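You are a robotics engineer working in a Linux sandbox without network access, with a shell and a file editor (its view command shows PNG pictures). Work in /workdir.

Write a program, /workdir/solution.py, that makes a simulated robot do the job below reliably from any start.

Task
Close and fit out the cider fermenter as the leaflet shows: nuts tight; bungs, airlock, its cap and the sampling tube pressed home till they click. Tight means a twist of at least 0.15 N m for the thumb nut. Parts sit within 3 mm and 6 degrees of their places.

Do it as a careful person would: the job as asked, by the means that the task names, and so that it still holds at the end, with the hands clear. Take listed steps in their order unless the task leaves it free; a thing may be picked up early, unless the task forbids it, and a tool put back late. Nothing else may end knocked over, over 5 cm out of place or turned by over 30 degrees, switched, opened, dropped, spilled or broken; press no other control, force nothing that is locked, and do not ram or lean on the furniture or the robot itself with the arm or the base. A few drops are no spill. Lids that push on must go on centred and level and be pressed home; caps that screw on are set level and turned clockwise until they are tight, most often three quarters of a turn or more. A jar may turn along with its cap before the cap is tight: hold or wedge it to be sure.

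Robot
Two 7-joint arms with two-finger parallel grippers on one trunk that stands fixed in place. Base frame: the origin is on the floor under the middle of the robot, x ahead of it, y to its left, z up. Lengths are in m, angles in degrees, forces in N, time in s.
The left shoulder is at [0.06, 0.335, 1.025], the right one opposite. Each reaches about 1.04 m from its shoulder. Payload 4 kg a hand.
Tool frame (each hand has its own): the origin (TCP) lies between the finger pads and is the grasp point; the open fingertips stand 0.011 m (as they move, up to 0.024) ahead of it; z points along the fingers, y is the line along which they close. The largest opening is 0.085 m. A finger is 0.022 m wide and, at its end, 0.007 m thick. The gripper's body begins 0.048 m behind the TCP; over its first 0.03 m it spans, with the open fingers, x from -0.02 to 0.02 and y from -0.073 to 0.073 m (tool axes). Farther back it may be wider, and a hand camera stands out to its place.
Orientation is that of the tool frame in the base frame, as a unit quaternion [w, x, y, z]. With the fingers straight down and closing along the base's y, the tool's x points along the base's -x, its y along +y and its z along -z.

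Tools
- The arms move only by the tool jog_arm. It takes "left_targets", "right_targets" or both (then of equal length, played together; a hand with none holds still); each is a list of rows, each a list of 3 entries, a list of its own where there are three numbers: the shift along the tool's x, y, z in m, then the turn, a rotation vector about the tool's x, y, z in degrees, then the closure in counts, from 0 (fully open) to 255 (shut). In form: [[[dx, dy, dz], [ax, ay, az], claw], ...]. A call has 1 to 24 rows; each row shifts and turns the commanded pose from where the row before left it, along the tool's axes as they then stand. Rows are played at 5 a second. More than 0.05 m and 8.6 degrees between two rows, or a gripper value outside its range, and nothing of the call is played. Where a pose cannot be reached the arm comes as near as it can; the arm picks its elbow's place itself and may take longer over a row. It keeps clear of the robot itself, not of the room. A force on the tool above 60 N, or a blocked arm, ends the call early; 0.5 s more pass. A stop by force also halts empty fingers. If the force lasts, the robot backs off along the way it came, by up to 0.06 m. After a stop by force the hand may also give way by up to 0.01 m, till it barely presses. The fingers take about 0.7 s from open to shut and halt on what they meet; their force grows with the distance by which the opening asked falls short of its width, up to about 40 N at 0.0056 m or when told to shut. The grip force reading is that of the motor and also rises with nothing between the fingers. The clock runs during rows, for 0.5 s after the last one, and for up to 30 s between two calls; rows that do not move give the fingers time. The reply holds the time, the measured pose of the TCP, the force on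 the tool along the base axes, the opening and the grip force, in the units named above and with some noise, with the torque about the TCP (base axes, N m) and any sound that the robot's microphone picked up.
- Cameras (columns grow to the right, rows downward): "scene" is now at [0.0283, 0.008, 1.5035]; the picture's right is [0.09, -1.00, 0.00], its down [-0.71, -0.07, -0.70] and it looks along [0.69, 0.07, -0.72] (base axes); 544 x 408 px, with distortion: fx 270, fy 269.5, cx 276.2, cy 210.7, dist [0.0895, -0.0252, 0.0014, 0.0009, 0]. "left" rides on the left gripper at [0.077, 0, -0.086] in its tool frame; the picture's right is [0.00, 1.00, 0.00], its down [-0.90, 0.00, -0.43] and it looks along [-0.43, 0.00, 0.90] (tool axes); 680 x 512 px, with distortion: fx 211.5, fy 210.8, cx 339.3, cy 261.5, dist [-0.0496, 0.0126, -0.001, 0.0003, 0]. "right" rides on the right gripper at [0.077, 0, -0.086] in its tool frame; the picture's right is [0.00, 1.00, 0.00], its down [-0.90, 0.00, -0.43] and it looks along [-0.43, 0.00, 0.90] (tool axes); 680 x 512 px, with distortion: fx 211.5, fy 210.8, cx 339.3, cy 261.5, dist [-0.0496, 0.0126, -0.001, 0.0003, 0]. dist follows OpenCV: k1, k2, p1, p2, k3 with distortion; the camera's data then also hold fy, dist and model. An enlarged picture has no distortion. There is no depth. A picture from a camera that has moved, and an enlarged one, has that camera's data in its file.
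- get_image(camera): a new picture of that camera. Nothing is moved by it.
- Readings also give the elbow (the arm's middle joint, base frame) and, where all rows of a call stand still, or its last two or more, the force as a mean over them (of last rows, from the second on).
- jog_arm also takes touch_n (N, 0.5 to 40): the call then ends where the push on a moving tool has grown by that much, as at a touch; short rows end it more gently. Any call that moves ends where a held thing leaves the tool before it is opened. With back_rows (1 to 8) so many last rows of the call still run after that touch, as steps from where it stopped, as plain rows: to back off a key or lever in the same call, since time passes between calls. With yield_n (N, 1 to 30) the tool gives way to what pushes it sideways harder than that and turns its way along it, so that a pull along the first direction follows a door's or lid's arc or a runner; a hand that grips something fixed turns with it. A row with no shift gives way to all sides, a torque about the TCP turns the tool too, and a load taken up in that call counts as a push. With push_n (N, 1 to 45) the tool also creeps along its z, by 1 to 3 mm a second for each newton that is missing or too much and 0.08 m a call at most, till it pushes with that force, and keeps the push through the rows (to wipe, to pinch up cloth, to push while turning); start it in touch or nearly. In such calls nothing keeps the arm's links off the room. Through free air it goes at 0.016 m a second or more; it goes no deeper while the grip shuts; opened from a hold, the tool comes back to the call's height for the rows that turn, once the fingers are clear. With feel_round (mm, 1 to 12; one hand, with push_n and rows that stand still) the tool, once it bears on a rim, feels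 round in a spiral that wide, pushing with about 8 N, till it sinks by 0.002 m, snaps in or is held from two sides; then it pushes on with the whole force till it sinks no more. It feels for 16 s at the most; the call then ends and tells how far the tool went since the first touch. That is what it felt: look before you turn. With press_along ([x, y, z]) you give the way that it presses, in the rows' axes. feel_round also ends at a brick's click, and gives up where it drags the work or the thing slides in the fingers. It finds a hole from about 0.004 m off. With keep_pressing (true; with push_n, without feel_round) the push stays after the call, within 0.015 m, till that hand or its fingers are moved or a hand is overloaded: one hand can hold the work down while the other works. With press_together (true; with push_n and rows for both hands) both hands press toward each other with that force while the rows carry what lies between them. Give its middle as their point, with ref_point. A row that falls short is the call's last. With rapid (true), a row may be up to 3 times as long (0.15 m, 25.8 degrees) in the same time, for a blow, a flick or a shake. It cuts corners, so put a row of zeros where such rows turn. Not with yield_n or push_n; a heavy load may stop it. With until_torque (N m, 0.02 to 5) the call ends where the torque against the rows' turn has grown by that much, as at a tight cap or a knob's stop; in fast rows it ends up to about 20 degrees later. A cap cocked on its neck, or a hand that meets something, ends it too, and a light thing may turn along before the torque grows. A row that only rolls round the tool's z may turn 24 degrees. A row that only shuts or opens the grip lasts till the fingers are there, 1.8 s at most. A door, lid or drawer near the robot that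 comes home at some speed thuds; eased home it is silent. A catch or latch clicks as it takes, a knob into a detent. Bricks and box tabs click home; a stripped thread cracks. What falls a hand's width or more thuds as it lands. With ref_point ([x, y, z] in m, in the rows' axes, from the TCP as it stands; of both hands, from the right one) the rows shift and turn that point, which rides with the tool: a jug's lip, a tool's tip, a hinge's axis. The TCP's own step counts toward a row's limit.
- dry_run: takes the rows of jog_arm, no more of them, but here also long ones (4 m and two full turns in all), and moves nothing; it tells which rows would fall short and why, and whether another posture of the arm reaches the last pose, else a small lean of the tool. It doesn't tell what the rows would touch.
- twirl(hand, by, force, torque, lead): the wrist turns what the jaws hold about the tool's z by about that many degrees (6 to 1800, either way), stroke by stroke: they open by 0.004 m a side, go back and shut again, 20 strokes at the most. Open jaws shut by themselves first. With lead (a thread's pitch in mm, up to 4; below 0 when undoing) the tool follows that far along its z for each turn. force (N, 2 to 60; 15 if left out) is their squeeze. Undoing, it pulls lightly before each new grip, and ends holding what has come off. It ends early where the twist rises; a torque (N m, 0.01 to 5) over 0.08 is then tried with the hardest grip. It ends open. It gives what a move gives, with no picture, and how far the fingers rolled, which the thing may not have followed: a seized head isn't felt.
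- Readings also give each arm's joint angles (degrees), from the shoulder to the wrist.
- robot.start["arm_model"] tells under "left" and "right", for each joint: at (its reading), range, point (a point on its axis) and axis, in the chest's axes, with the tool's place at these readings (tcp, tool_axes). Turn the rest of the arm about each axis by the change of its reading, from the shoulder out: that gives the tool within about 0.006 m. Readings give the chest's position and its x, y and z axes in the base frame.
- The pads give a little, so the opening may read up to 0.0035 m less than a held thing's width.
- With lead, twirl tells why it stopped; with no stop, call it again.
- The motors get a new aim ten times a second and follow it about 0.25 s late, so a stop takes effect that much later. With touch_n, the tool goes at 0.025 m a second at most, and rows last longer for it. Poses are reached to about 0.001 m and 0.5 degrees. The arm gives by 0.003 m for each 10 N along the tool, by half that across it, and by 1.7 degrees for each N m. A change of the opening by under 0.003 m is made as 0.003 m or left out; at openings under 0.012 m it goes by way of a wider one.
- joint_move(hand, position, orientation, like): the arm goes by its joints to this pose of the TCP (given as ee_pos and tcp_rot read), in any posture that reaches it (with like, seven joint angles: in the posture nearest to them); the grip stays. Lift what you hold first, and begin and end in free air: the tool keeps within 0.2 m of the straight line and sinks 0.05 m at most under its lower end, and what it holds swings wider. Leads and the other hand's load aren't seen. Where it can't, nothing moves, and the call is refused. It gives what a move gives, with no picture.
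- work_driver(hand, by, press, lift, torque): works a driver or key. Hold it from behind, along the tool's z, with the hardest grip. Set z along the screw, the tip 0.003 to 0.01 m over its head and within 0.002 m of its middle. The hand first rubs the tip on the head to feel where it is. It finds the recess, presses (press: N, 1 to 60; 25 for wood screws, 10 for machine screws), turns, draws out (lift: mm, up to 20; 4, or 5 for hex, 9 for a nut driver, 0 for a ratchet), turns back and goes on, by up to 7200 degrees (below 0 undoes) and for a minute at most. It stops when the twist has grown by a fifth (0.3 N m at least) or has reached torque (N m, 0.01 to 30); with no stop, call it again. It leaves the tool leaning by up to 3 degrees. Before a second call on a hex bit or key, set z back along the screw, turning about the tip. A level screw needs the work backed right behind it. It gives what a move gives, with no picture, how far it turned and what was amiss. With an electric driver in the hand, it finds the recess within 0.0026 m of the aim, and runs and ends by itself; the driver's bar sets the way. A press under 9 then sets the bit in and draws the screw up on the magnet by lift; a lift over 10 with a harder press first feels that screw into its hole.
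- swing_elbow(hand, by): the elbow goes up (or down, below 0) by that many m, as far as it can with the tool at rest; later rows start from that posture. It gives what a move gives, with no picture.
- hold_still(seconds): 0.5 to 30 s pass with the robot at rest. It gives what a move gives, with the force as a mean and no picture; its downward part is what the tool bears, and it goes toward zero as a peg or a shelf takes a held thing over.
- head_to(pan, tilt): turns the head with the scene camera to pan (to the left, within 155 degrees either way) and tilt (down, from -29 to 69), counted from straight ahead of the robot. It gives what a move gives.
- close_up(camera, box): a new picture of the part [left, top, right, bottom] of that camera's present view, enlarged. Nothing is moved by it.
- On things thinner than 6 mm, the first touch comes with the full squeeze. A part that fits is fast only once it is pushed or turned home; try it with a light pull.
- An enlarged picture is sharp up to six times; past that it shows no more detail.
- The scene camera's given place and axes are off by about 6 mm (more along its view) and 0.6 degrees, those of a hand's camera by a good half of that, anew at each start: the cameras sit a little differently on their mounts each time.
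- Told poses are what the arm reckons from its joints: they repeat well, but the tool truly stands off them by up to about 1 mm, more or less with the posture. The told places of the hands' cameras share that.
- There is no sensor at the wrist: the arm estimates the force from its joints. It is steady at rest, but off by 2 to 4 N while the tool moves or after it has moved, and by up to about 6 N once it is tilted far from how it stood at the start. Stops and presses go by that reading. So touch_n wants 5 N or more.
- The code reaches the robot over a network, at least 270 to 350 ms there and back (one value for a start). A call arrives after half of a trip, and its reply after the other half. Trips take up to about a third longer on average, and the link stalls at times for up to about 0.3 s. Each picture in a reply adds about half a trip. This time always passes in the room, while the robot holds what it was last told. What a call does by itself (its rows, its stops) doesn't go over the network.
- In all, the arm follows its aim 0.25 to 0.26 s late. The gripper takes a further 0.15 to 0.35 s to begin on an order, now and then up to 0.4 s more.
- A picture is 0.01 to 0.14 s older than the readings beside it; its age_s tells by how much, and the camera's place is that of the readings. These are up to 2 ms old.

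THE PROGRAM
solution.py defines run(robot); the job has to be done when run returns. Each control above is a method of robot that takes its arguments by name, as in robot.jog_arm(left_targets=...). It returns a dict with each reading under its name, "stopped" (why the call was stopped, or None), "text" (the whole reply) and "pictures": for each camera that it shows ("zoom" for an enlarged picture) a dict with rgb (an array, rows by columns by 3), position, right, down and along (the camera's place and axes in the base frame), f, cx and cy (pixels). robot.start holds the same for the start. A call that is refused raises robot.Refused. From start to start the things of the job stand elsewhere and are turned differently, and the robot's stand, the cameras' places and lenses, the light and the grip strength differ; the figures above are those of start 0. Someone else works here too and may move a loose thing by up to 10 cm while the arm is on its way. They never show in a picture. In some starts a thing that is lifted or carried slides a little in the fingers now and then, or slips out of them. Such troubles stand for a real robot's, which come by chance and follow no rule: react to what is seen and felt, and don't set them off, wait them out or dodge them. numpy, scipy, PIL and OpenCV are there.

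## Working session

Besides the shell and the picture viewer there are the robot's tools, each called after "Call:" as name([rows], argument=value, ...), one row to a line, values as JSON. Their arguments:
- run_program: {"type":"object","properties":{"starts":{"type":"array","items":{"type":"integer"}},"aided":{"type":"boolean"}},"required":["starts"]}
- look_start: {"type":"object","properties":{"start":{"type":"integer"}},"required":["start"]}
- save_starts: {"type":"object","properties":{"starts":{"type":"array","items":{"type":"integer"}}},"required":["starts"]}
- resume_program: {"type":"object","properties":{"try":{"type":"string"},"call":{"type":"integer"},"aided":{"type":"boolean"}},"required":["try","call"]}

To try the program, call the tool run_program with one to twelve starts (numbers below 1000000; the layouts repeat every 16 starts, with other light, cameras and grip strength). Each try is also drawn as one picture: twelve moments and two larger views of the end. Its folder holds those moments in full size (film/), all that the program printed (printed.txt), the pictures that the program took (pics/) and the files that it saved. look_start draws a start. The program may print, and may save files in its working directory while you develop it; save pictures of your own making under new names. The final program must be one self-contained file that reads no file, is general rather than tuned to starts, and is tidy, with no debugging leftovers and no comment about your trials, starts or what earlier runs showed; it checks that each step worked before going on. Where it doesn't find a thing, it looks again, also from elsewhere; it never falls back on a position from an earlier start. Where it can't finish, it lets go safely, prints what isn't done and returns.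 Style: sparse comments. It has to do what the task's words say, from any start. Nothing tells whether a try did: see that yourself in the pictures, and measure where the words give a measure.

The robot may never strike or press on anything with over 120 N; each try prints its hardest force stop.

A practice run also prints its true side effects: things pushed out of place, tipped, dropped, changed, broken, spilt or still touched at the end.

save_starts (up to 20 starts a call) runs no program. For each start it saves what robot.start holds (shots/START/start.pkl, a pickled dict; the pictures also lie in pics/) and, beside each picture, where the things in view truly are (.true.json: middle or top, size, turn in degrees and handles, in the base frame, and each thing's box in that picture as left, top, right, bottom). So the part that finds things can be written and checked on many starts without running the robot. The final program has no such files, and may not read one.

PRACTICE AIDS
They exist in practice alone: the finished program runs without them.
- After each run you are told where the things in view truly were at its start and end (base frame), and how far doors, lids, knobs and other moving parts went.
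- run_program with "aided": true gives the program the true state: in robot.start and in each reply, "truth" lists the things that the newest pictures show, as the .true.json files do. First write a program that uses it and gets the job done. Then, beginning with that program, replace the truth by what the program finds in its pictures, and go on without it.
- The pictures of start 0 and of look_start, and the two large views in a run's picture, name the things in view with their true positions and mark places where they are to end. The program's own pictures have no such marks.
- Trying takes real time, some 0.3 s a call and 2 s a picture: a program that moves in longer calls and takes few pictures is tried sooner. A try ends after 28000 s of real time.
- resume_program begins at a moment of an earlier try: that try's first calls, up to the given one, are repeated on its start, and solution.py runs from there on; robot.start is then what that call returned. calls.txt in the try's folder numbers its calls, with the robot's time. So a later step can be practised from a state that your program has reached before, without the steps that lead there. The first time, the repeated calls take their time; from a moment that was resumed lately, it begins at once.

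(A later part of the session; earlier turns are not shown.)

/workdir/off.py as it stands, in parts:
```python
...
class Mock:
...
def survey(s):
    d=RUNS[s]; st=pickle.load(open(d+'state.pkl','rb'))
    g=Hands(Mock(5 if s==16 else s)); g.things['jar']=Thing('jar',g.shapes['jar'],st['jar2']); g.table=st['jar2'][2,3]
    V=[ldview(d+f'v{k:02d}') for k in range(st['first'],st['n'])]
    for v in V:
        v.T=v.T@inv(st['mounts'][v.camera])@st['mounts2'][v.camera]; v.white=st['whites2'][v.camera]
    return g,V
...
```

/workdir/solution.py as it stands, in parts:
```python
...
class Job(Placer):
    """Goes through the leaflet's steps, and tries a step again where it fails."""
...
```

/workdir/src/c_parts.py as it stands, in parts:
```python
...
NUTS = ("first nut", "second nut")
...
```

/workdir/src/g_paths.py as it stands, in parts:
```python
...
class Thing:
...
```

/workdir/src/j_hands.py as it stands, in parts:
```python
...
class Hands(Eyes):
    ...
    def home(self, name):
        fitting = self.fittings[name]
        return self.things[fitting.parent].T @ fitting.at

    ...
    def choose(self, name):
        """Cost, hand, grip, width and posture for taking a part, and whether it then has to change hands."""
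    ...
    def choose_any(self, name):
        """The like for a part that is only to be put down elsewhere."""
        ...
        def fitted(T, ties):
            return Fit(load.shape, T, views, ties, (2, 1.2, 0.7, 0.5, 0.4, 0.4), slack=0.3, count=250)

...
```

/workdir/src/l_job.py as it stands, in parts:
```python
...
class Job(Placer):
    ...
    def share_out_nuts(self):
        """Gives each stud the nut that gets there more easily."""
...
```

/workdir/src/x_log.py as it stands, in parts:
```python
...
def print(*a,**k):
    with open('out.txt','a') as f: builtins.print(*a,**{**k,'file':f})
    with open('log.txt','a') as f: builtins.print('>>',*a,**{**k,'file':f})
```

```bash
cd /workdir && cat src/k_place.py; cat src/x_log.py src/x_dev.py src/x_t4.py build.sh
```

```text
# ---------------------------------------------------------------- putting things in their places

NUT_TORQUE = 0.25


class Placer(Hands):
    """Lines a held part up with its place, under both hands' cameras, and puts it in."""

    def register(self, views, *without):
        """Lines the views up with the jar and what is on it."""
        names = [n for n in ("jar", *self.fitted) if n not in without]
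        first = self.things["jar"].T
        group = Group([(self.shapes[n], inv(first) @ self.things[n].T) for n in names])
        self.screen(views, *names)
        for view in views:
            view.screens += [(load.shape, view.hands[HANDS.index(hand)][1] @ load.T) for hand, load in self.held.items() if load]
        fit = Fit(group, first, views, doubt((0.001, 0.001, 0.0002), 0.03, 0.5), slack=3, count=400)
        if fit.share < 0.45:
            loose = doubt((0.02, 0.02, 0.0002), 0.03, 5)
            fits = [Fit(group, first @ pose(rot(UP, a)), views, loose, (5, 3, 2, 1.2, 0.7, 0.5), 3, search=0.015, count=400) for a in (0, -5, 5)]
            fit = max([fit] + [f for f in fits if f.share > fit.share + 0.1], key=lambda f: f.share)
        if fit.share < 0.3:
            raise JarLost("the jar could not be made out")
        fit.shifts = [T[:3, 3] - view.eye for T, view in zip(fit.poses, views)]
        for name in ("jar", *self.fitted):
            self.things[name].T = fit.T @ inv(first) @ self.things[name].T
        return fit.keep()

    def find_studs(self, views):
        """The lid has some play on the jar, so the studs are looked at on their own."""
        jar, lid = self.things["jar"], self.things["lid"]
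        for view in views:
            view.screens = view.screens + [(lid.shape, lid.T)]
        fit = Fit(self.shapes["studs"], jar.T, views, doubt((0.0004, 0.0004, 0.0001), 0.01, 0.4), (1.2, 0.8, 0.5), 0.05, count=500)
        if fit.share > 0.35:
            jar.T = fit.T

    def aim(self, hand, height):
        """The tool pose that puts the load so high above its place."""
        load = self.held[hand]
        now, goal = self.aims[hand] @ load.T, shifted(self.home(load.name), UP * height)
        if load.shape.round:
            goal[:3, :3] = align(now[:3, 2], goal[:3, 2]) @ now[:3, :3]
        return goal @ inv(load.T)

    def offset(self, name):
        """How far a part is beside its place and above it, and how much it is tilted or turned."""
        hand = next((h for h in HANDS if self.held[h] and self.held[h].name == name), None)
        off = inv(self.home(name)) @ (self.tool(hand) @ self.held[hand].T if hand else self.things[name].T)
        return norm(off[:2, 3]), off[2, 3], angle(off[:3, 2], UP) if self.shapes[name].round else np.degrees(norm(rotvec(off[:3, :3])))

    def height(self, hand):
        return self.offset(self.held[hand].name)[1]

    def is_in(self, name):
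        """Whether a part is in its place as far as it goes without pressing or screwing."""
        fitting, (aside, above, tilt) = self.fittings[name], self.offset(name)
        depth = fitting.rest + 0.35 * (fitting.entry - fitting.rest) if fitting.rest else fitting.drop + 0.002
        return above < depth and aside < 0.002 + 0.05 * fitting.entry and tilt < 6

    def way_home(self, hand):
        """Cost, tool pose and posture that put the load in its place as it is held."""
        load = self.held[hand]
        grips = Grips(inv(load.T)[None], np.array([self.widths[hand]]), np.zeros(1), np.zeros(1, int))
        return self.at_home(hand, load.name, grips).best(0, 0.5)

    def bring(self, hand):
        """Carries the load to just above its place."""
        load = self.held[hand]
        cost, tool, joints = self.way_home(hand)
        if cost == np.inf:
            raise Trouble(f"the {load.name} cannot be put in as it is held")
        over = shifted(tool, UP * (self.fittings[load.name].entry + 0.012))
        starts = np.array([shifted(backed(over, b), UP * h) for b, h in ((0, 0.03), (0.02, 0.02), (0.03, 0.04), (0.05, 0.06))])
        self.claims[hand] = list(self.arms[hand].solve(np.array([tool, over, backed(tool, 0.05)]), joints)[0])
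        self.make_way(OTHER[hand])
        self.stand_off(hand, starts, joints)
        self.check_load(hand)
        self.settle(hand, over)

    def make_way(self, hand):
        if self.room_for(hand)(self.joints(hand)[None])[0] < self.MARGIN:
            claims, self.claims[OTHER[hand]] = self.claims[OTHER[hand]], []
            self.park(hand)
            self.claims[OTHER[hand]] = claims

    def sights(self, name, height):
        """The middle and the size of what has to be seen of a part at that height above its place."""
        shape, home = self.shapes[name], self.home(name)
        points = np.vstack([apply(shifted(home, UP * height), shape.skin(0.004)), apply(home, UP * self.fittings[name].entry)])
        middle = (points.min(0) + points.max(0)) / 2
        return middle, max(norm(points - middle).max() + 0.015, 0.04)

    def measure(self, hand, views, known=True, older=()):
        """Finds the load and its place in the same views; returns how far its foot was off and how unsure that still is."""
        self.check_load(hand)
        load, before, place = self.held[hand], self.held[hand].T, self.register(views)
        if load.name in NUTS:
            self.find_studs(views)
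        fit = self.gauge(hand, [*views, *older], 0 if known else place.shifts[0], known)
        lever = np.hstack([np.eye(3), np.cross(fit.T[:3, :3] @ -load.shape.middle, np.eye(3))])[:2]
        unsure = np.sqrt(np.linalg.eigvalsh(lever @ fit.spread @ lever.T).max())
        change = inv(before) @ load.T
        self.note(load.name, place, fit, change, views, unsure)
        return norm(change[:2, 3]) + 0.02 * norm(rotvec(change[:3, :3])), unsure

    def line_up(self, hand, used):
        """Looks at the load and its place, from other sides than those used before, till the one hangs right above the other."""
        load, watcher = self.held[hand], OTHER[hand]
        entry = self.fittings[load.name].entry
        target, spread = self.sights(load.name, entry + 0.01)
        near, older, move = max(0.17, 2.1 * spread), [], True
        self.open_to(watcher, MAX_GAP)
        for turn in range(5):
            views = self.pictures([hand], target, spread)
            if move:
                thing, unlike = Thing(load.name, load.shape, self.tool(hand) @ load.T), older or views + used
                views.append(self.watch(watcher, thing, (45, 58, 70, 80), [near, near + 0.05, near + 0.11], spread, unlike, target))
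            else:
                views.append(self.picture(watcher, target, spread))
            change, unsure = self.measure(hand, views, not move, older)
            self.settle(hand, self.aim(hand, entry + 0.005))
            move = turn == 1 and (unsure > 0.0004 or entry > 0.05 or bool(used))
            if move:
                older = views[-1:]
            elif turn and change < 0.0007:
                break
        return older + views[-1:]

    def glance(self, hand):
        with suppress(Trouble):
            self.measure(hand, self.pictures((hand, OTHER[hand]), *self.sights(self.held[hand].name, self.height(hand))))
        self.check_load(hand)

    def lower(self, hand, feel):
        """Lowers the load till it is in its place; where it bears on an edge it may give way to the side, or feel round."""
        fitting = self.fittings[self.held[hand].name]
        for _ in range(3):
            before = self.height(hand)
            self.slide(hand, self.aim(hand, fitting.drop or -0.002), step=0.0015, touch_n=6)
            self.check_load(hand)
            if self.height(hand) < fitting.drop + fitting.rest + 0.001:
                return
            if self.height(hand) > before - 0.001:
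                break
        self.bear_down(hand, 8, **{"feel_round": 4} if feel else {"yield_n": 1})
        self.bear_down(hand, 1.5, yield_n=2)

    def enter(self, hand):
        """Puts the load into its place as far as it goes without force."""
        name, used = self.held[hand].name, []
        for attempt in range(3):
            used = self.line_up(hand, used)
            self.lower(hand, attempt > 0)
            self.glance(hand)
            print("   entered", name, np.round(np.array(self.offset(name)) * (1000, 1000, 1), 1))
            if self.is_in(name):
                return
            self.draw_out(hand)
        raise Trouble(f"the {name} does not go in")

    def draw_out(self, hand):
        rise = self.fittings[self.held[hand].name].entry + 0.012 - self.height(hand)
        self.slide(hand, shifted(self.aims[hand], UP * max(rise, 0)), step=0.005)

    def bear_down(self, hand, push, rows=10, **options):
        along = self.tool(hand)[:3, :3].T @ -UP
        return self.play(hand, self.still(hand, rows), push_n=push, press_along=along.tolist(), **options)

    def press(self, hand, room):
        """Pushes straight down, harder and harder, till something clicks or the tool has gone that far."""
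        start = self.tool(hand)[2, 3]
        for push in (10, 15, 20, 25, 30, 35, 40, 45, 45):
            reply = self.bear_down(hand, push, yield_n=2)
            print("   press", push, self.force(hand), round((start - self.tool(hand)[2, 3]) * 1000, 1), round(room * 1000, 1), tail(reply))
            if self.clicked or reply["stopped"] or start - self.tool(hand)[2, 3] > room:
                break
        self.bear_down(hand, 1.5, 14, yield_n=2)

    def thumb(self, name):
        """Presses a part home with the fingertips."""
        thing, (level, gap) = self.things[name], self.fittings[name].pressed
        tilts = np.array([0, 5, -5, 10, -10, 15, -15, 20, -20, 27, -27, 35, -35.0])
        R = np.array([tool_axes(0.0, tilt) for tilt in tilts])
        edges = np.column_stack([-min(gap, 0.011) * np.sign(R[:, 2, 0].round(3)), 0 * tilts, 0 * tilts + fingertip(gap)])
        G = pose(R, UP * (level + 0.005) - np.einsum("kij,kj->ki", R, edges))
        grips = Grips(G, np.full(len(G), gap - 2 * PLAY), (tilts / 15) ** 2, np.arange(len(G)))
        options = [(cost, hand, site[1], site[2]) for hand in HANDS
                   for cost, _, (site,) in ranked(grips, [Site(self, hand, grips, thing, UP * 0.02, self.floor, (name,))])]
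        if not options:
            raise Trouble(f"the {name} cannot be reached to press it")
        _, hand, tool, joints = min(options, key=lambda o: o[0])
        self.close_in(hand, thing, inv(thing.T) @ tool, gap - 2 * PLAY, joints)
        self.slide(hand, shifted(self.aims[hand], UP * -0.01), step=0.0015, touch_n=6)
        self.press(hand, self.offset(name)[1] + 0.006)
        self.slide(hand, shifted(self.aims[hand], UP * 0.012), step=0.01)
        self.draw_back(hand, 0.04)

    def upright_grips(self, name):
        """Hand, pose and posture to hold a nut on its stud as upright as the arms reach."""
        place, found = self.things[name].T[:3, 3] + UP * (0.005 + fingertip(0.027)), []
        for hand in HANDS:
            arm = self.arms[hand]
            for lean in range(9):
                R = tool_axes(azimuth(place - arm.shoulder), float(lean)) @ rot(UP, np.arange(-90, 91, 30.0))
                joints, cost = arm.solve(pose(R, place))
                if arm.slack(backed(pose(R[0], place), 0.03)) > 0.004:
                    found.append((cost.min() + lean / 2, hand, pose(R[cost.argmin()], place), joints[cost.argmin()]))
        if min((f[0] for f in found), default=np.inf) == np.inf:
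            raise Trouble(f"the {name} is out of reach")
        return min(found, key=lambda f: f[0])[1:]

    def screw(self, hand, name):
        """Turns a nut that sits on its stud till it is tight."""
        if hand is None or angle(self.tool(hand)[:3, 2], -UP) > 6:
            if hand:
                self.release(hand)
            hand, tool, joints = self.upright_grips(name)
            self.seize(hand, self.things[name], inv(self.things[name].T) @ tool, 0.027, joints)
        self.release(hand, 0)
        self.claims[hand] = [self.joints(hand) * (1, 1, 1, 1, 1, 1, 0) + (0, 0, 0, 0, 0, 0, q) for q in range(-150, 151, 60)]
        self.make_way(OTHER[hand])
        rolled, top = 0, self.tool(hand)[2, 3] - self.offset(name)[1]
        while rolled < 3600:
            reply = self.call("twirl", hand=hand, by=1800, force=20, torque=NUT_TORQUE, lead=1.0)
            self.aims[hand] = self.tool(hand)
            print("   twirl", tail(reply), round((self.tool(hand)[2, 3] - top) * 1000, 1), round(angle(self.tool(hand)[:3, 2], -UP), 1))
            rolled += max(abs(reply.get("fingers rolled", 600)), 400)
            if "stopped" in reply["text"]:
                break
        self.claims[hand] = []
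        self.let_go(hand, 0.035)
        return "rose to the torque" in reply["text"]

    def inspect(self, name, views):
        """Looks how a part sits in its place; tells whether it was seen there."""
        shape = self.shapes[name]
        self.register(views, name)
        self.screen(views, name)
        home = self.home(name)

        def fitted(T, shift, tilt):
            return Fit(shape, T, views, doubt(shift, tilt, 0.1 if shape.round else tilt / 3), (2, 1.2, 0.7, 0.5, 0.4), slack=0.3, count=250)

        starts = [shifted(home, UP * z) for z in (0, 0.003, 0.007)] + [t.T for t in self.things.values() if t.name == name]
        fits = [fitted(T, 0.003, 3) for T in starts]
        if max(f.share for f in fits) < 0.55:
            fits += [fitted(home_in(shape, shifted(home, UP * z), views, 0.008), 0.005, 10) for z in (0.003, 0.012, 0.02)]
        fit = max(fits, key=lambda f: f.share - 0.05 * (f in fits[len(starts):]))
        colour = np.sum([np.hstack(agreement(view, shape, fit.T[None], 0.002, True)[1:]) for view in views], 0)
        self.things[name] = Thing(name, shape, fit.T)
        print("   inspect", name, [v.n for v in views], np.round(fit.shares, 2), np.round(colour, 2), np.round(np.array(self.offset(name)) * (1000, 1000, 1), 1))
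        self.note(name, None, fit, np.eye(4), views, 0)
        return fit.share > (0.35 if colour[0] > 0.3 * colour[1] else 0.6)

    def fits(self, name, leeway):
        return bool(np.all(np.abs(self.offset(name)) < np.array([0.002, 0.002, 4]) * leeway))

    def is_home(self, name):
        """Checks a part's seat from where the hands are and, if that leaves doubt, from two sides."""
        shape, home = self.shapes[name], self.home(name)
        target = apply(home, UP * (shape.height + self.fittings[name].entry) / 2)
        spread = max(min(shape.radius, 0.1) + 0.02, 0.04)
        for careful in (False, True):
            views = [] if careful else self.pictures(HANDS, target, spread)
            near = max(0.17, 2.1 * spread)
            while len(views) < 1 + careful:
                views.append(self.watch(self.free_hand(target), Thing(name, shape, home), (45, 57, 68), [near, near + 0.06], spread, views, target))
            try:
                seen = self.inspect(name, views)
            except JarLost:
                if careful:
                    raise
                continue
            if seen and self.fits(name, 1.25 if careful else 1):
                return True
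        if not seen:
            self.things.pop(name, None)
            self.find(name, target)
        return False

import json, os, time
np.set_printoptions(precision=4, suppress=True, linewidth=200)
_call=Rig.call
def _logged(self,name,**kw):
    n=self.__dict__['ncall']=self.__dict__.get('ncall',0)+1
    try: r=_call(self,name,**kw)
    except Refusal as e:
        self.ncall-=1
        open('log.txt','a').write(f'REFUSED {name} {e}\n'); raise
    with open('log.txt','a') as f:
        h=kw.get('hand') or ('left' if 'left_targets' in kw else 'right' if 'right_targets' in kw else None)
        o={k:(np.round(v,3).tolist() if not isinstance(v,(str,bool)) else v) for k,v in kw.items() if not k.endswith('_targets') and k not in('hand','orientation')}
        s=f'#{n} {name} {h or ""} {o}'
        if h and 'time' in r:
            s+=f" rows={len(kw.get(h+'_targets',[]))} t={r['time']} p={r[h+'_ee_pos']} q={np.round(r[h+'_joint angles']).astype(int).tolist()} F={r[h+'_wrist_force']} M={r[h+'_wrist_torque']} gap={r[h+'_finger_gap']} gf={r[h+'_grip_force']}"
            s+=' | '+' ; '.join(l for l in r['text'].split('\n') if not l.startswith(('left_','right_','time','chest','head pan','left joints','right joints','truth')))
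        f.write(s+'\n')
    if 'truth' in r: self.truth=r['truth']
    return r
Rig.call=_logged
def save_view(name,v):
    cv2.imwrite(name+'.png',v.rgb[:,:,::-1])
    json.dump(dict(position=v.eye.tolist(),right=v.T[:3,0].tolist(),down=v.T[:3,1].tolist(),along=v.T[:3,2].tolist(),f=v.f,cx=v.centre[0],cy=v.centre[1],camera=v.camera,
       hands=[[float(2*(s.centres[0,1]-s.halves[0,1])),T.tolist()] for s,T in v.hands],white=None if v.white is None else list(map(float,v.white))),open(name+'.json','w'))

_pic=Rig.picture
def _saved(self,*a,**k):
    v=_pic(self,*a,**k)
    if v is not None:
        json.dump(dict(position=v.eye.tolist(),right=v.T[:3,0].tolist(),down=v.T[:3,1].tolist(),along=v.T[:3,2].tolist(),f=v.f,cx=v.centre[0],cy=v.centre[1],camera=v.camera,
          hands=[[float(2*(s.centres[0,1]-s.halves[0,1])),T.tolist()] for s,T in v.hands],white=None if v.white is None else list(map(float,v.white))),open(f'p{self.ncall:04d}.json','w'))
        cv2.imwrite(f'p{self.ncall:04d}.png',v.rgb[:,:,::-1],[cv2.IMWRITE_PNG_COMPRESSION,1]); v.n=self.ncall
    return v
Rig.picture=_saved
_try=Eyes.try_pose
def _tried(self,name,T,views,*a,**k):
    f=_try(self,name,T,views,*a,**k)
    if f and getattr(self,'table_done',True) and len(views)<6: open('log.txt','a').write(f'   try {name} {[v.n for v in views]} at {apply(f.T,f.shape.middle).round(4)} tilt {angle(f.T[:3,2],UP):.0f} share {f.share:.2f} col {f.colour:.2f} merit {f.merit:.2f}\n')
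    return f
Eyes.try_pose=_tried

import builtins
def print(*a,**k):
    with open('out.txt','a') as f: builtins.print(*a,**{**k,'file':f})
    with open('log.txt','a') as f: builtins.print('>>',*a,**{**k,'file':f})
import pickle
def _note(self,tag,place,fit,off,views,unsure):
    if place: print(f"  p{[v.n for v in views]} place {np.round(place.shares,2)} sh {np.round(norm(np.array(place.shifts))*1000,1).tolist()} part {np.round(fit.shares,2)} off {np.round(off[:3,3]*1000,1)} {np.round(np.degrees(rotvec(off[:3,:3])),1)} u{unsure*1000:.2f}")
    names=['jar',*self.fitted]; jar=self.things['jar'].T
    for v in views:
        n=f"p{v.n:04d}"
        im=v.rgb[:,:,::-1].copy()
        keep=v.screens; v.screens=keep+[(fit.shape,fit.T)]
        v.screens=v.hands+[(fit.shape,fit.T)]
        for u in outline(v,place.shape,place.T,400)[1] if place else (): cv2.circle(im,(int(u[0]*16),int(u[1]*16)),12,(255,255,0),-1,cv2.LINE_AA,4)
        v.screens=keep
        for u in outline(v,fit.shape,fit.T,250)[1]: cv2.circle(im,(int(u[0]*16),int(u[1]*16)),12,(255,0,255),-1,cv2.LINE_AA,4)
        cv2.imwrite(n+'_o.jpg',im)
Job.note=_note
def _oops(self,e):
    import traceback
    print('      at',' < '.join(f'{f.name}:{f.lineno}' for f in traceback.extract_tb(e.__traceback__)[:0:-1]),type(e).__name__,'call',self.ncall); self.troubles=getattr(self,'troubles',0)+1
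    checkpoint(self,'trouble')
Job.oops=_oops
def _wrap(cls,n,show):
    f=getattr(cls,n)
    def w(self,*a,**k):
        r=f(self,*a,**k); print('  ',n,a[0] if a else '',show(self,a,r),'#',self.ncall); return r
    setattr(cls,n,w)
_plan=lambda s,a,r: f"c{r[0]:.1f} {r[1]} tilt {angle(r[2][:3,2],-UP):.0f} w{r[3]*1000:.0f} {'HO'*r[5]}" if len(r)>1 else 'none'
_wrap(Hands,'choose',_plan); _wrap(Hands,'choose_any',_plan); _wrap(Hands,'put_down',lambda s,a,r:''); _wrap(Hands,'pass_over',lambda s,a,r:s.gap(r))
_wrap(Hands,'seize',lambda s,a,r:(a[1].name,s.gap(a[0]))); _wrap(Eyes,'find',lambda s,a,r:s.things[a[0]].middle); _wrap(Placer,'thumb',lambda s,a,r:s.clicked)
def _err(s,n):
    tn={'lid':'fermenter lid','first nut':'thumb nut','second nut':'thumb nut','bell':'airlock bell'}.get(n,n)
    c=[t for t in getattr(s,'truth',[]) if t['name']==tn]
    if not c or n not in s.things: return 'no truth'
    t=min(c,key=lambda t:norm(s.things[n].middle-t['centre'])); return f"err {((s.things[n].middle-t['centre'])*1000).round(1)} tilt {angle(s.things[n].T[:3,2],UP):.0f}/{t['tilt']}"
_wrap(Eyes,'locate',lambda s,a,r:f"{s.things[a[0]].middle.round(3)} m{r.merit:.2f} {_err(s,a[0])}")
_wrap(Placer,'is_home',lambda s,a,r:f"{r} {_err(s,a[0])}")
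def checkpoint(g,tag):
    d={k:v for k,v in g.__dict__.items() if k not in('robot','shapes','posts','fittings','arms','things','held')}
    d['things']={n:t.T for n,t in g.things.items()}; d['held']={h:t and (t.name,t.T) for h,t in g.held.items()}
    d['start0']=g.start0
    json.dump(dict(t=g.state['time'],**{h:list(g.state[h+'_ee_pos']) for h in HANDS}),open(f'ck_{g.ncall}.txt','w'))
    d['state']={k:v for k,v in d['state'].items() if k!='pictures'}
    pickle.dump(d,open(f'ck_{g.ncall}.pkl','wb')); print(f'== checkpoint {tag}: call {g.ncall} t={g.state["time"]} cpu={time.process_time():.0f}',flush=True)
def restore(robot):
    if robot.start['time']==0:
        g=Job(robot); g.start0=robot.start; return g,False
    import glob
    best,least=None,1e9
    for f in sorted(glob.glob('/workdir/runs/*/ck_*.pkl'),key=os.path.getmtime,reverse=True):
        m=f[:-3]+'txt'
        k=json.load(open(m)) if os.path.exists(m) else None
        if k and all(norm(np.array(k[h])-robot.start[h+'_ee_pos'])<0.006 for h in HANDS) and abs(k['t']-robot.start['time'])<8:
            e=sum(norm(np.array(k[h])-robot.start[h+'_ee_pos']) for h in HANDS)*1000+abs(k['t']-robot.start['time'])
            if e<least: best,least=f,e
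    builtins.print(best,least,robot.start['time'],[robot.start[h+'_ee_pos'] for h in HANDS])
    d=pickle.load(open(best,'rb')); now=robot.start
    class R: start=d['start0']
    g=Job(R); g.robot=robot; th,he=d.pop('things'),d.pop('held'); g.__dict__.update(d); g.state=now
    g.doubts=d.get('doubts',[])
    if 'aims' not in d: g.aims={h:g.tool(h) for h in HANDS}
    g.things={n:Thing(n,g.shapes[n],T) for n,T in th.items()}; g.held={h:t and Thing(t[0],g.shapes[t[0]],t[1]) for h,t in he.items()}
    print('resumed',best,now['time'],d['state']['time'])
    return g,True
def show_truth(g,*names):
    r=g.call('get_image',camera='scene')
    for t in r.get('truth',[]):
        if any(n in t['name'] for n in names): print('   truth',t['name'],t['centre'],t.get('yaw'),t.get('tilt'))

def tail(r): return ' ; '.join(l for l in r['text'].split('\n') if not l.startswith(('left_','right_','time','chest','head pan','left joints','right joints','truth')))
def run(robot):
    g,res=restore(robot)
    try: main(g,res)
    except Exception:
        checkpoint(g,'crash'); import traceback; builtins.print(''.join(traceback.format_exc().splitlines(True)[3:]).replace('  File "solution.py", ','').translate({94:None,126:None}))
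def main(g,res):
    g.doubts=[]
    try:
        if not res or 'lid board' not in g.things: g.persist(g.survey); checkpoint(g,'survey')
        for name in g.fittings:
            if name in g.fitted: continue
            if name==NUTS[0] and not g.holder(): g.share_out_nuts()
            g.persist(g.install,name)
            checkpoint(g,name)
            if name==UNTIL: return
        g.review()
    except Trouble as e: print('GIVING UP',e)
    g.wind_up()
    builtins.print('fitted',len(g.fitted),'troubles',getattr(g,'troubles',0),g.doubts,'t',g.state['time'],'cpu',round(time.process_time()))
UNTIL=None
#!/bin/bash
# build.sh extra... : concatenates the sources into solution.py
cd /workdir/src; cat [a-m]_*.py "$@" > ../solution.py
```

```bash
cd /workdir && cat off.py; cat t_all.py; ls /tmp/sv_*.pkl | wc -l; cat t_plan.py | head -40
```

```text
import glob,json,pickle,sys,time
for f in sorted(glob.glob('/workdir/src/[a-m]_*.py')): exec(compile(open(f).read(),f,'exec'))
exec(open('/workdir/dev.py').read())
np.set_printoptions(precision=4,suppress=True,linewidth=200)
RUNS={s%16:f'runs/00{7 if s<40 else 8}_start{s}/' for s in range(32,48)}; RUNS[16]='runs/008_start53/'
NM={'cider fermenter':'jar','fermenter lid':'lid','airlock bell':'bell'}
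def ldview(f,white=None):
    p=loadpic(f); c=p['camera']
    return View(c,p,np.eye(4),[(Gripper(g,h!=c),np.array(T)) for h,(g,T) in zip(HANDS,p['hands'])],p.get('white') if white is None else white)
class Mock:
    class Refused(Exception): pass
    def __init__(s,n): s.start=pickle.load(open(f'/workdir/shots/{n%16}/start.pkl','rb'))
def truth(s): return json.load(open(f'/workdir/sv/s{5 if s==16 else s}_truth.json'))
def survey(s):
    d=RUNS[s]; st=pickle.load(open(d+'state.pkl','rb'))
    g=Hands(Mock(5 if s==16 else s)); g.things['jar']=Thing('jar',g.shapes['jar'],st['jar2']); g.table=st['jar2'][2,3]
    V=[ldview(d+f'v{k:02d}') for k in range(st['first'],st['n'])]
    for v in V:
        v.T=v.T@inv(st['mounts'][v.camera])@st['mounts2'][v.camera]; v.white=st['whites2'][v.camera]
    return g,V
def against(s,name,T,shape):
    tn={v:k for k,v in NM.items()}.get(name,name); tn='thumb nut' if name in NUTS else tn
    c=[t for t in truth(s) if t['name']==tn]
    if not c: return 'no truth'
    mid=apply(T,shape.middle); t=min(c,key=lambda t:norm(mid-t['centre']))
    e=(mid-t['centre'])*1000; tilt=angle(T[:3,2],UP)
    bad=norm(e)>4 or abs(tilt-t['tilt'])>10
    return f"err {e.round(1)} tilt {tilt:.0f}/{t['tilt']}"+('' if shape.round else f" yaw {azimuth(T[:3,0]):.0f}/{t['yaw']}")+('  <<<<<<<<' if bad else '')
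def known(s,g):
    for n,T in pickle.load(open(f'/tmp/th{s}.pkl','rb')).items(): g.things[n]=Thing(n,g.shapes[n],T)

def load_ck(f):
    d=pickle.load(open(f,'rb'))
    class R:
        start=d['start0']
        class Refused(Exception): pass
    g=Job(R); th,he=d.pop('things'),d.pop('held'); g.__dict__.update(d)
    g.things={n:Thing(n,g.shapes[n],T) for n,T in th.items()}; g.held={h:t and Thing(t[0],g.shapes[t[0]],t[1]) for h,t in he.items()}
    if not isinstance(g.clutter,dict):
        C=g.clutter; tall=set(map(tuple,C[C[:,2]>g.table+0.06,:2].round(4))); k=np.array([tuple(p) in tall for p in C[:,:2].round(4)],bool)
        g.clutter={'cloth':C[~k],'sheet':C[k]}
    return g
def views_of(R,a,b):
    out=[]
    for f in sorted(glob.glob(R+'p????.png')):
        n=int(f[-8:-4])
        if a<=n<=b: v=ldview(f); v.n=n; out.append(v)
    return out
def cks(R): return sorted(int(f.split('_')[-1][:-4]) for f in glob.glob(R+'ck_*.pkl'))
def topmap(V,z,x0,x1,y0,y1,cell=0.0008):
    X,Y=np.meshgrid(np.arange(x1,x0,-cell),np.arange(y1,y0,-cell),indexing='ij'); out=[]
    for v in V:
        uv=v.project(np.stack([X,Y,0*X+z],-1)).astype(np.float32); m=cv2.remap(v.rgb[:,:,::-1],uv[...,0],uv[...,1],cv2.INTER_LINEAR)
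        cv2.putText(m,str(getattr(v,'n','')),(3,14),0,0.5,(0,255,255),1); out.append(m)
    return out
def verbose():
    f0=Eyes.try_pose
    def t(self,name,T,views,*a,**k):
        f=f0(self,name,T,views,*a,**k)
        if f: print(f'   try {name} from {apply(T,f.shape.middle).round(3)} ax {T[:3,2].round(2)} -> {apply(f.T,f.shape.middle).round(4)} ax {f.T[:3,2].round(2)} shares {np.round(f.shares,2)} col {f.colour:.2f} merit {f.merit:.2f}')
        return f
    Eyes.try_pose=t
import re as _re
def call_state(R,n):
    for l in open(R+'log.txt'):
        if l.startswith(f'#{n} '): return l.split()[2],np.array(eval(_re.search(r' p=(\[.*?\])',l)[1])),np.array(eval(_re.search(r' q=(\[.*?\])',l)[1]),float),float(_re.search(r'gap=([0-9.]+)',l)[1])
def tool_at(R,n,pic):
    h,p,q,gap=call_state(R,n); d=json.load(open(R+f'p{pic:04d}.json')); T=np.array(d['hands'][HANDS.index(h)][1]); T[:3,3]=p; return T,gap
def nearest(g,T,gap,extra={}):
    H=Gripper(gap); res=[]
    for name,P in {**{n:apply(t.T,t.shape.skin(0.002)) for n,t in g.things.items()},**extra}.items():
        X=apply(inv(T),P); d=norm(np.maximum(np.abs(X[:,None]-H.centres)-H.halves,0)); i,b=np.unravel_index(d.argmin(),d.shape)
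        res.append((d.min(),name,b,X[i],P[i]))
    for d,name,b,X,P in sorted(res,key=lambda r:r[0])[:3]: print(f'    {name} {d*1000:.1f} mm box {b} tool {np.round(X*1000)} at {P.round(3)}')
    C=apply(T,H.corners.reshape(-1,3)); low=C[:,2]-g.floor(C,0); print('    floor',round(low.min()*1000,1),'box',low.argmin()//8,'tilt',round(angle(T[:3,2],-UP)),'y.z',T[2,1].round(2))

def surveys():
    """(tag, layout, job with the jar only, views) for all saved surveys"""
    for R in sorted(glob.glob('runs/0[2-9][5-9]_start*/')+glob.glob('runs/0[3-9][0-4]_start*/')):
        c=cks(R)
        if not c or c[0]>70: continue
        g=load_ck(R+f'ck_{c[0]}.pkl')
        if 'lid board' not in g.things: continue
        g.things={'jar':g.things['jar']}; g.clutter={'cloth':np.zeros((0,3))}
        yield R[5:-1],int(R.split('start')[1][:-1])%16,g,views_of(R,0,c[0])[-16:]
    for s in range(17):
        g,V=survey(s)
        for k,v in enumerate(V): v.n=k
        yield f'sv{s}',s,g,V
from off import *
import sys
part=int(sys.argv[1]); names=sys.argv[2:]
ORDER=("lid board","airlock board","lid", "seal ring", "red bung", "blue bung", "yellow bung", "airlock cap", "bell", *NUTS,"sampling tube", "airlock body", "thermometer")
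for k,(tag,s,g,V) in enumerate(surveys()):
    if k%2!=part: continue
    t0=time.process_time(); out=[]; g.fittings=make_fittings()
    cache=f'/tmp/sv_{tag}.pkl'
    if names: g.things={n:Thing(n,g.shapes[n],T) for n,T in pickle.load(open(cache,'rb'))[0].items()}
    for name in names or ORDER:
        f=g.search(name,V)
        if not f: out.append(f'{name} MISSING'); continue
        a=against(s,name,f.T,f.shape)
        if '<<<' in a or f.merit<0.45: out.append(f'{name} m{f.merit:.2f} {a}')
    if not names:
        g.map_clutter(V); pickle.dump(({n:t.T for n,t in g.things.items()},g.clutter),open(cache,'wb'))
    print(tag,f'{time.process_time()-t0:.0f}s',*out,sep=' ; ',flush=True)
29
exec(open('off.py').read())
for s in map(int,sys.argv[1:]):
    g,V=survey(s); known(s,g); g.map_clutter(V); out=[]; t0=time.process_time()
    if 'sampling tube' not in g.things: g.things['sampling tube']=Thing('sampling tube',g.shapes['sampling tube'],g.things['airlock board'].T@pose(p=[-0.095,0,0.01]))
    for name in g.fittings:
        t=time.process_time()
        try:
            c,hand,G,w,q,ho=g.choose(name); T=g.things[name].T@G
            th=angle(G[:3,2],-UP)*(1 if G[2,0]>0 else -1)
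            out.append(f"{name.split()[0][:3]+name.split()[-1][:4]} {hand[0]} c{c:.1f} th{th:.0f}"+(' HO' if ho else '')+(f' {time.process_time()-t:.0f}s' if time.process_time()-t>3 else ''))
        except Trouble as e: out.append(name+' FAIL<<<<')
        g.things[name].T=g.home(name)
    print(s,' | '.join(out),f'{time.process_time()-t0:.0f}s',flush=True)
```

```bash
cd /workdir && cat > t_choose.py <<'EOF'
from off import *
import sys
part=int(sys.argv[1])
for s in range(16):
    if s%2!=part: continue
    g0,V=survey(s); g=Job(Mock(s)); g.table=g0.table
    th,cl=pickle.load(open(f'/tmp/sv_sv{s}.pkl','rb'))
    g.things={n:Thing(n,g.shapes[n],T) for n,T in th.items()}; g.clutter=cl
    out=[]; t0=time.process_time()
    for name in g.fittings:
        if name==NUTS[0]: g.share_out_nuts()
        p=g.choose(name)
        if len(p)==1:
            a=g.choose_any(name); out.append(f'{name} NONE<<< any {a[0]:.1f}')
        else:
            c,hand,G,w,q,ho=p
            out.append(f"{name.split()[0][:3]+name.split()[-1][:4]} {hand[0]}{c:.1f}"+('HO' if ho else ''))
        g.things[name].T=g.home(name); g.fitted.append(name)
    print(s,' | '.join(out),f'{time.process_time()-t0:.0f}s',flush=True)
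EOF
(./py t_choose.py 0 > /tmp/c0.txt 2>&1 &) ; ./py t_choose.py 1 > /tmp/c1.txt 2>&1; sleep 20; cat /tmp/c0.txt /tmp/c1.txt
```

```text
0 searing r3.4 | lidlid l0.7 | firnut l1.3 | secnut r0.4 | redbung l1.0 | blubung l0.7 | yelbung l0.6 | airbody l0.9 | belbell r1.1 | aircap r0.2 | thether r1.1 | samtube r0.3 5s
2 searing r2.2 | lidlid l0.8 | firnut l0.1 | secnut r0.2 | redbung l0.9 | blubung l0.7 | yelbung l0.5 | airbody r2.6HO | belbell l1.0 | aircap r0.1 | thether r2.6HO | samtube r0.2 8s
4 searing r2.4 | lidlid l0.7 | firnut l1.7 | secnut r0.2 | redbung l1.0 | blubung l0.7 | yelbung l0.5 | airbody l2.0 | belbell r1.0 | aircap r0.2 | thether r3.1HO | samtube r0.2 7s
6 searing r3.8 | lidlid l0.6 | firnut l0.1 | secnut l0.6 | redbung l0.9 | blubung l0.7 | yelbung l0.4 | airbody l0.9 | belbell l0.9 | aircap l0.1 | thether r2.6HO | samtube r0.3 8s
8 searing r2.2 | lidlid l0.6 | firnut l0.7 | secnut r1.5 | redbung l0.7 | blubung l0.6 | yelbung l0.4 | airbody r5.5 | belbell r1.0 | aircap r0.4 | thether r2.7HO | samtube r0.2 8s
10 searing r3.2 | lidlid l0.6 | firnut l0.1 | secnut l3.7HO | redbung l0.7 | blubung l0.6 | yelbung l0.4 | airbody l0.9 | belbell r2.5 | aircap r0.1 | thether r2.7HO | samtube r0.2 14s
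12 searing r2.1 | lidlid l0.6 | firnut l1.0 | secnut r0.2 | redbung l0.7 | blubung l0.6 | yelbung l0.4 | airbody r3.2HO | belbell l1.0 | aircap r0.1 | thether r3.1HO | samtube r0.2 11s
Traceback (most recent call last):
  File "/workdir/t_choose.py", line 12, in <module>
    p=g.choose(name)
  File "/workdir/src/j_hands.py", line 76, in choose
    for cost, k, (rest, _) in ranked(grips, [self.at_rest(hand, name, grips), self.at_home(hand, name, grips)])[:1]:
                                             ~~~~~~~~~~~~^^^^^^^^^^^^^^^^^^^
  File "/workdir/src/j_hands.py", line 29, in at_rest
    thing = self.things[name]
            ~~~~~~~~~~~^^^^^^
KeyError: 'thermometer'
1 searing r2.2 | lidlid l0.6 | firnut l0.1 | secnut r0.2 | redbung l0.7 | blubung l0.7 | yelbung l0.5 | airbody l0.9 | belbell l1.0 | aircap r0.2 | thether r3.1 | samtube r0.2 5s
3 searing r2.7 | lidlid l0.5 | firnut l0.5 | secnut r0.2 | redbung l0.7 | blubung l0.7 | yelbung l0.4 | airbody r1.7 | belbell l1.0 | aircap r0.2 | thether r2.8 | samtube r0.2 5s
5 searing r2.9 | lidlid l0.5 | firnut l0.4 | secnut l6.4 | redbung l0.7 | blubung l0.6 | yelbung l0.4 | airlock body NONE<<< any inf | belbell r1.0 | aircap l0.1 | thether r2.7HO | samtube r0.3 10s
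7 searing r2.4 | lidlid l0.7 | firnut l0.2 | secnut r0.1 | redbung l0.8 | blubung l0.7 | yelbung l0.4 | airbody r3.8HO | belbell l0.9 | aircap r0.1 | thether r0.9 | samtube r0.2 7s
9 searing r3.3 | lidlid l0.6 | firnut l0.3 | secnut l0.4 | redbung l0.7 | blubung l0.6 | yelbung l0.4 | airbody l1.9 | belbell l1.0 | aircap l0.2 | thether r2.8HO | samtube l0.2 7s
11 searing r2.3 | lidlid l0.8 | firnut l0.2 | secnut r7.2 | redbung l0.9 | blubung l0.6 | yelbung l0.5 | airbody r2.8HO | belbell l1.0 | aircap r0.2 | thether r0.9 | samtube r0.2 56s
13 searing r2.2 | lidlid l0.7 | firnut l0.2 | secnut r0.4 | redbung l0.8 | blubung l0.7 | yelbung l0.5 | airbody r1.1 | belbell r1.0 | aircap r0.4 | thether r3.5HO | samtube r0.3 7s
15 searing r3.1 | lidlid l0.5 | firnut l1.4 | secnut l1.3 | redbung l0.8 | blubung l0.6 | yelbung l0.8 | airbody r1.2 | belbell r2.4 | aircap l0.2 | thether r0.8 | samtube r0.3 7s
```

```bash
cd /workdir && mkdir -p bak/src6 && cp src/*.py bak/src6/ && ./build.sh x_log.py x_dev.py x_t4.py && python3 -c "import ast;ast.parse(open('solution.py').read())"
```

```text
(no output)
```

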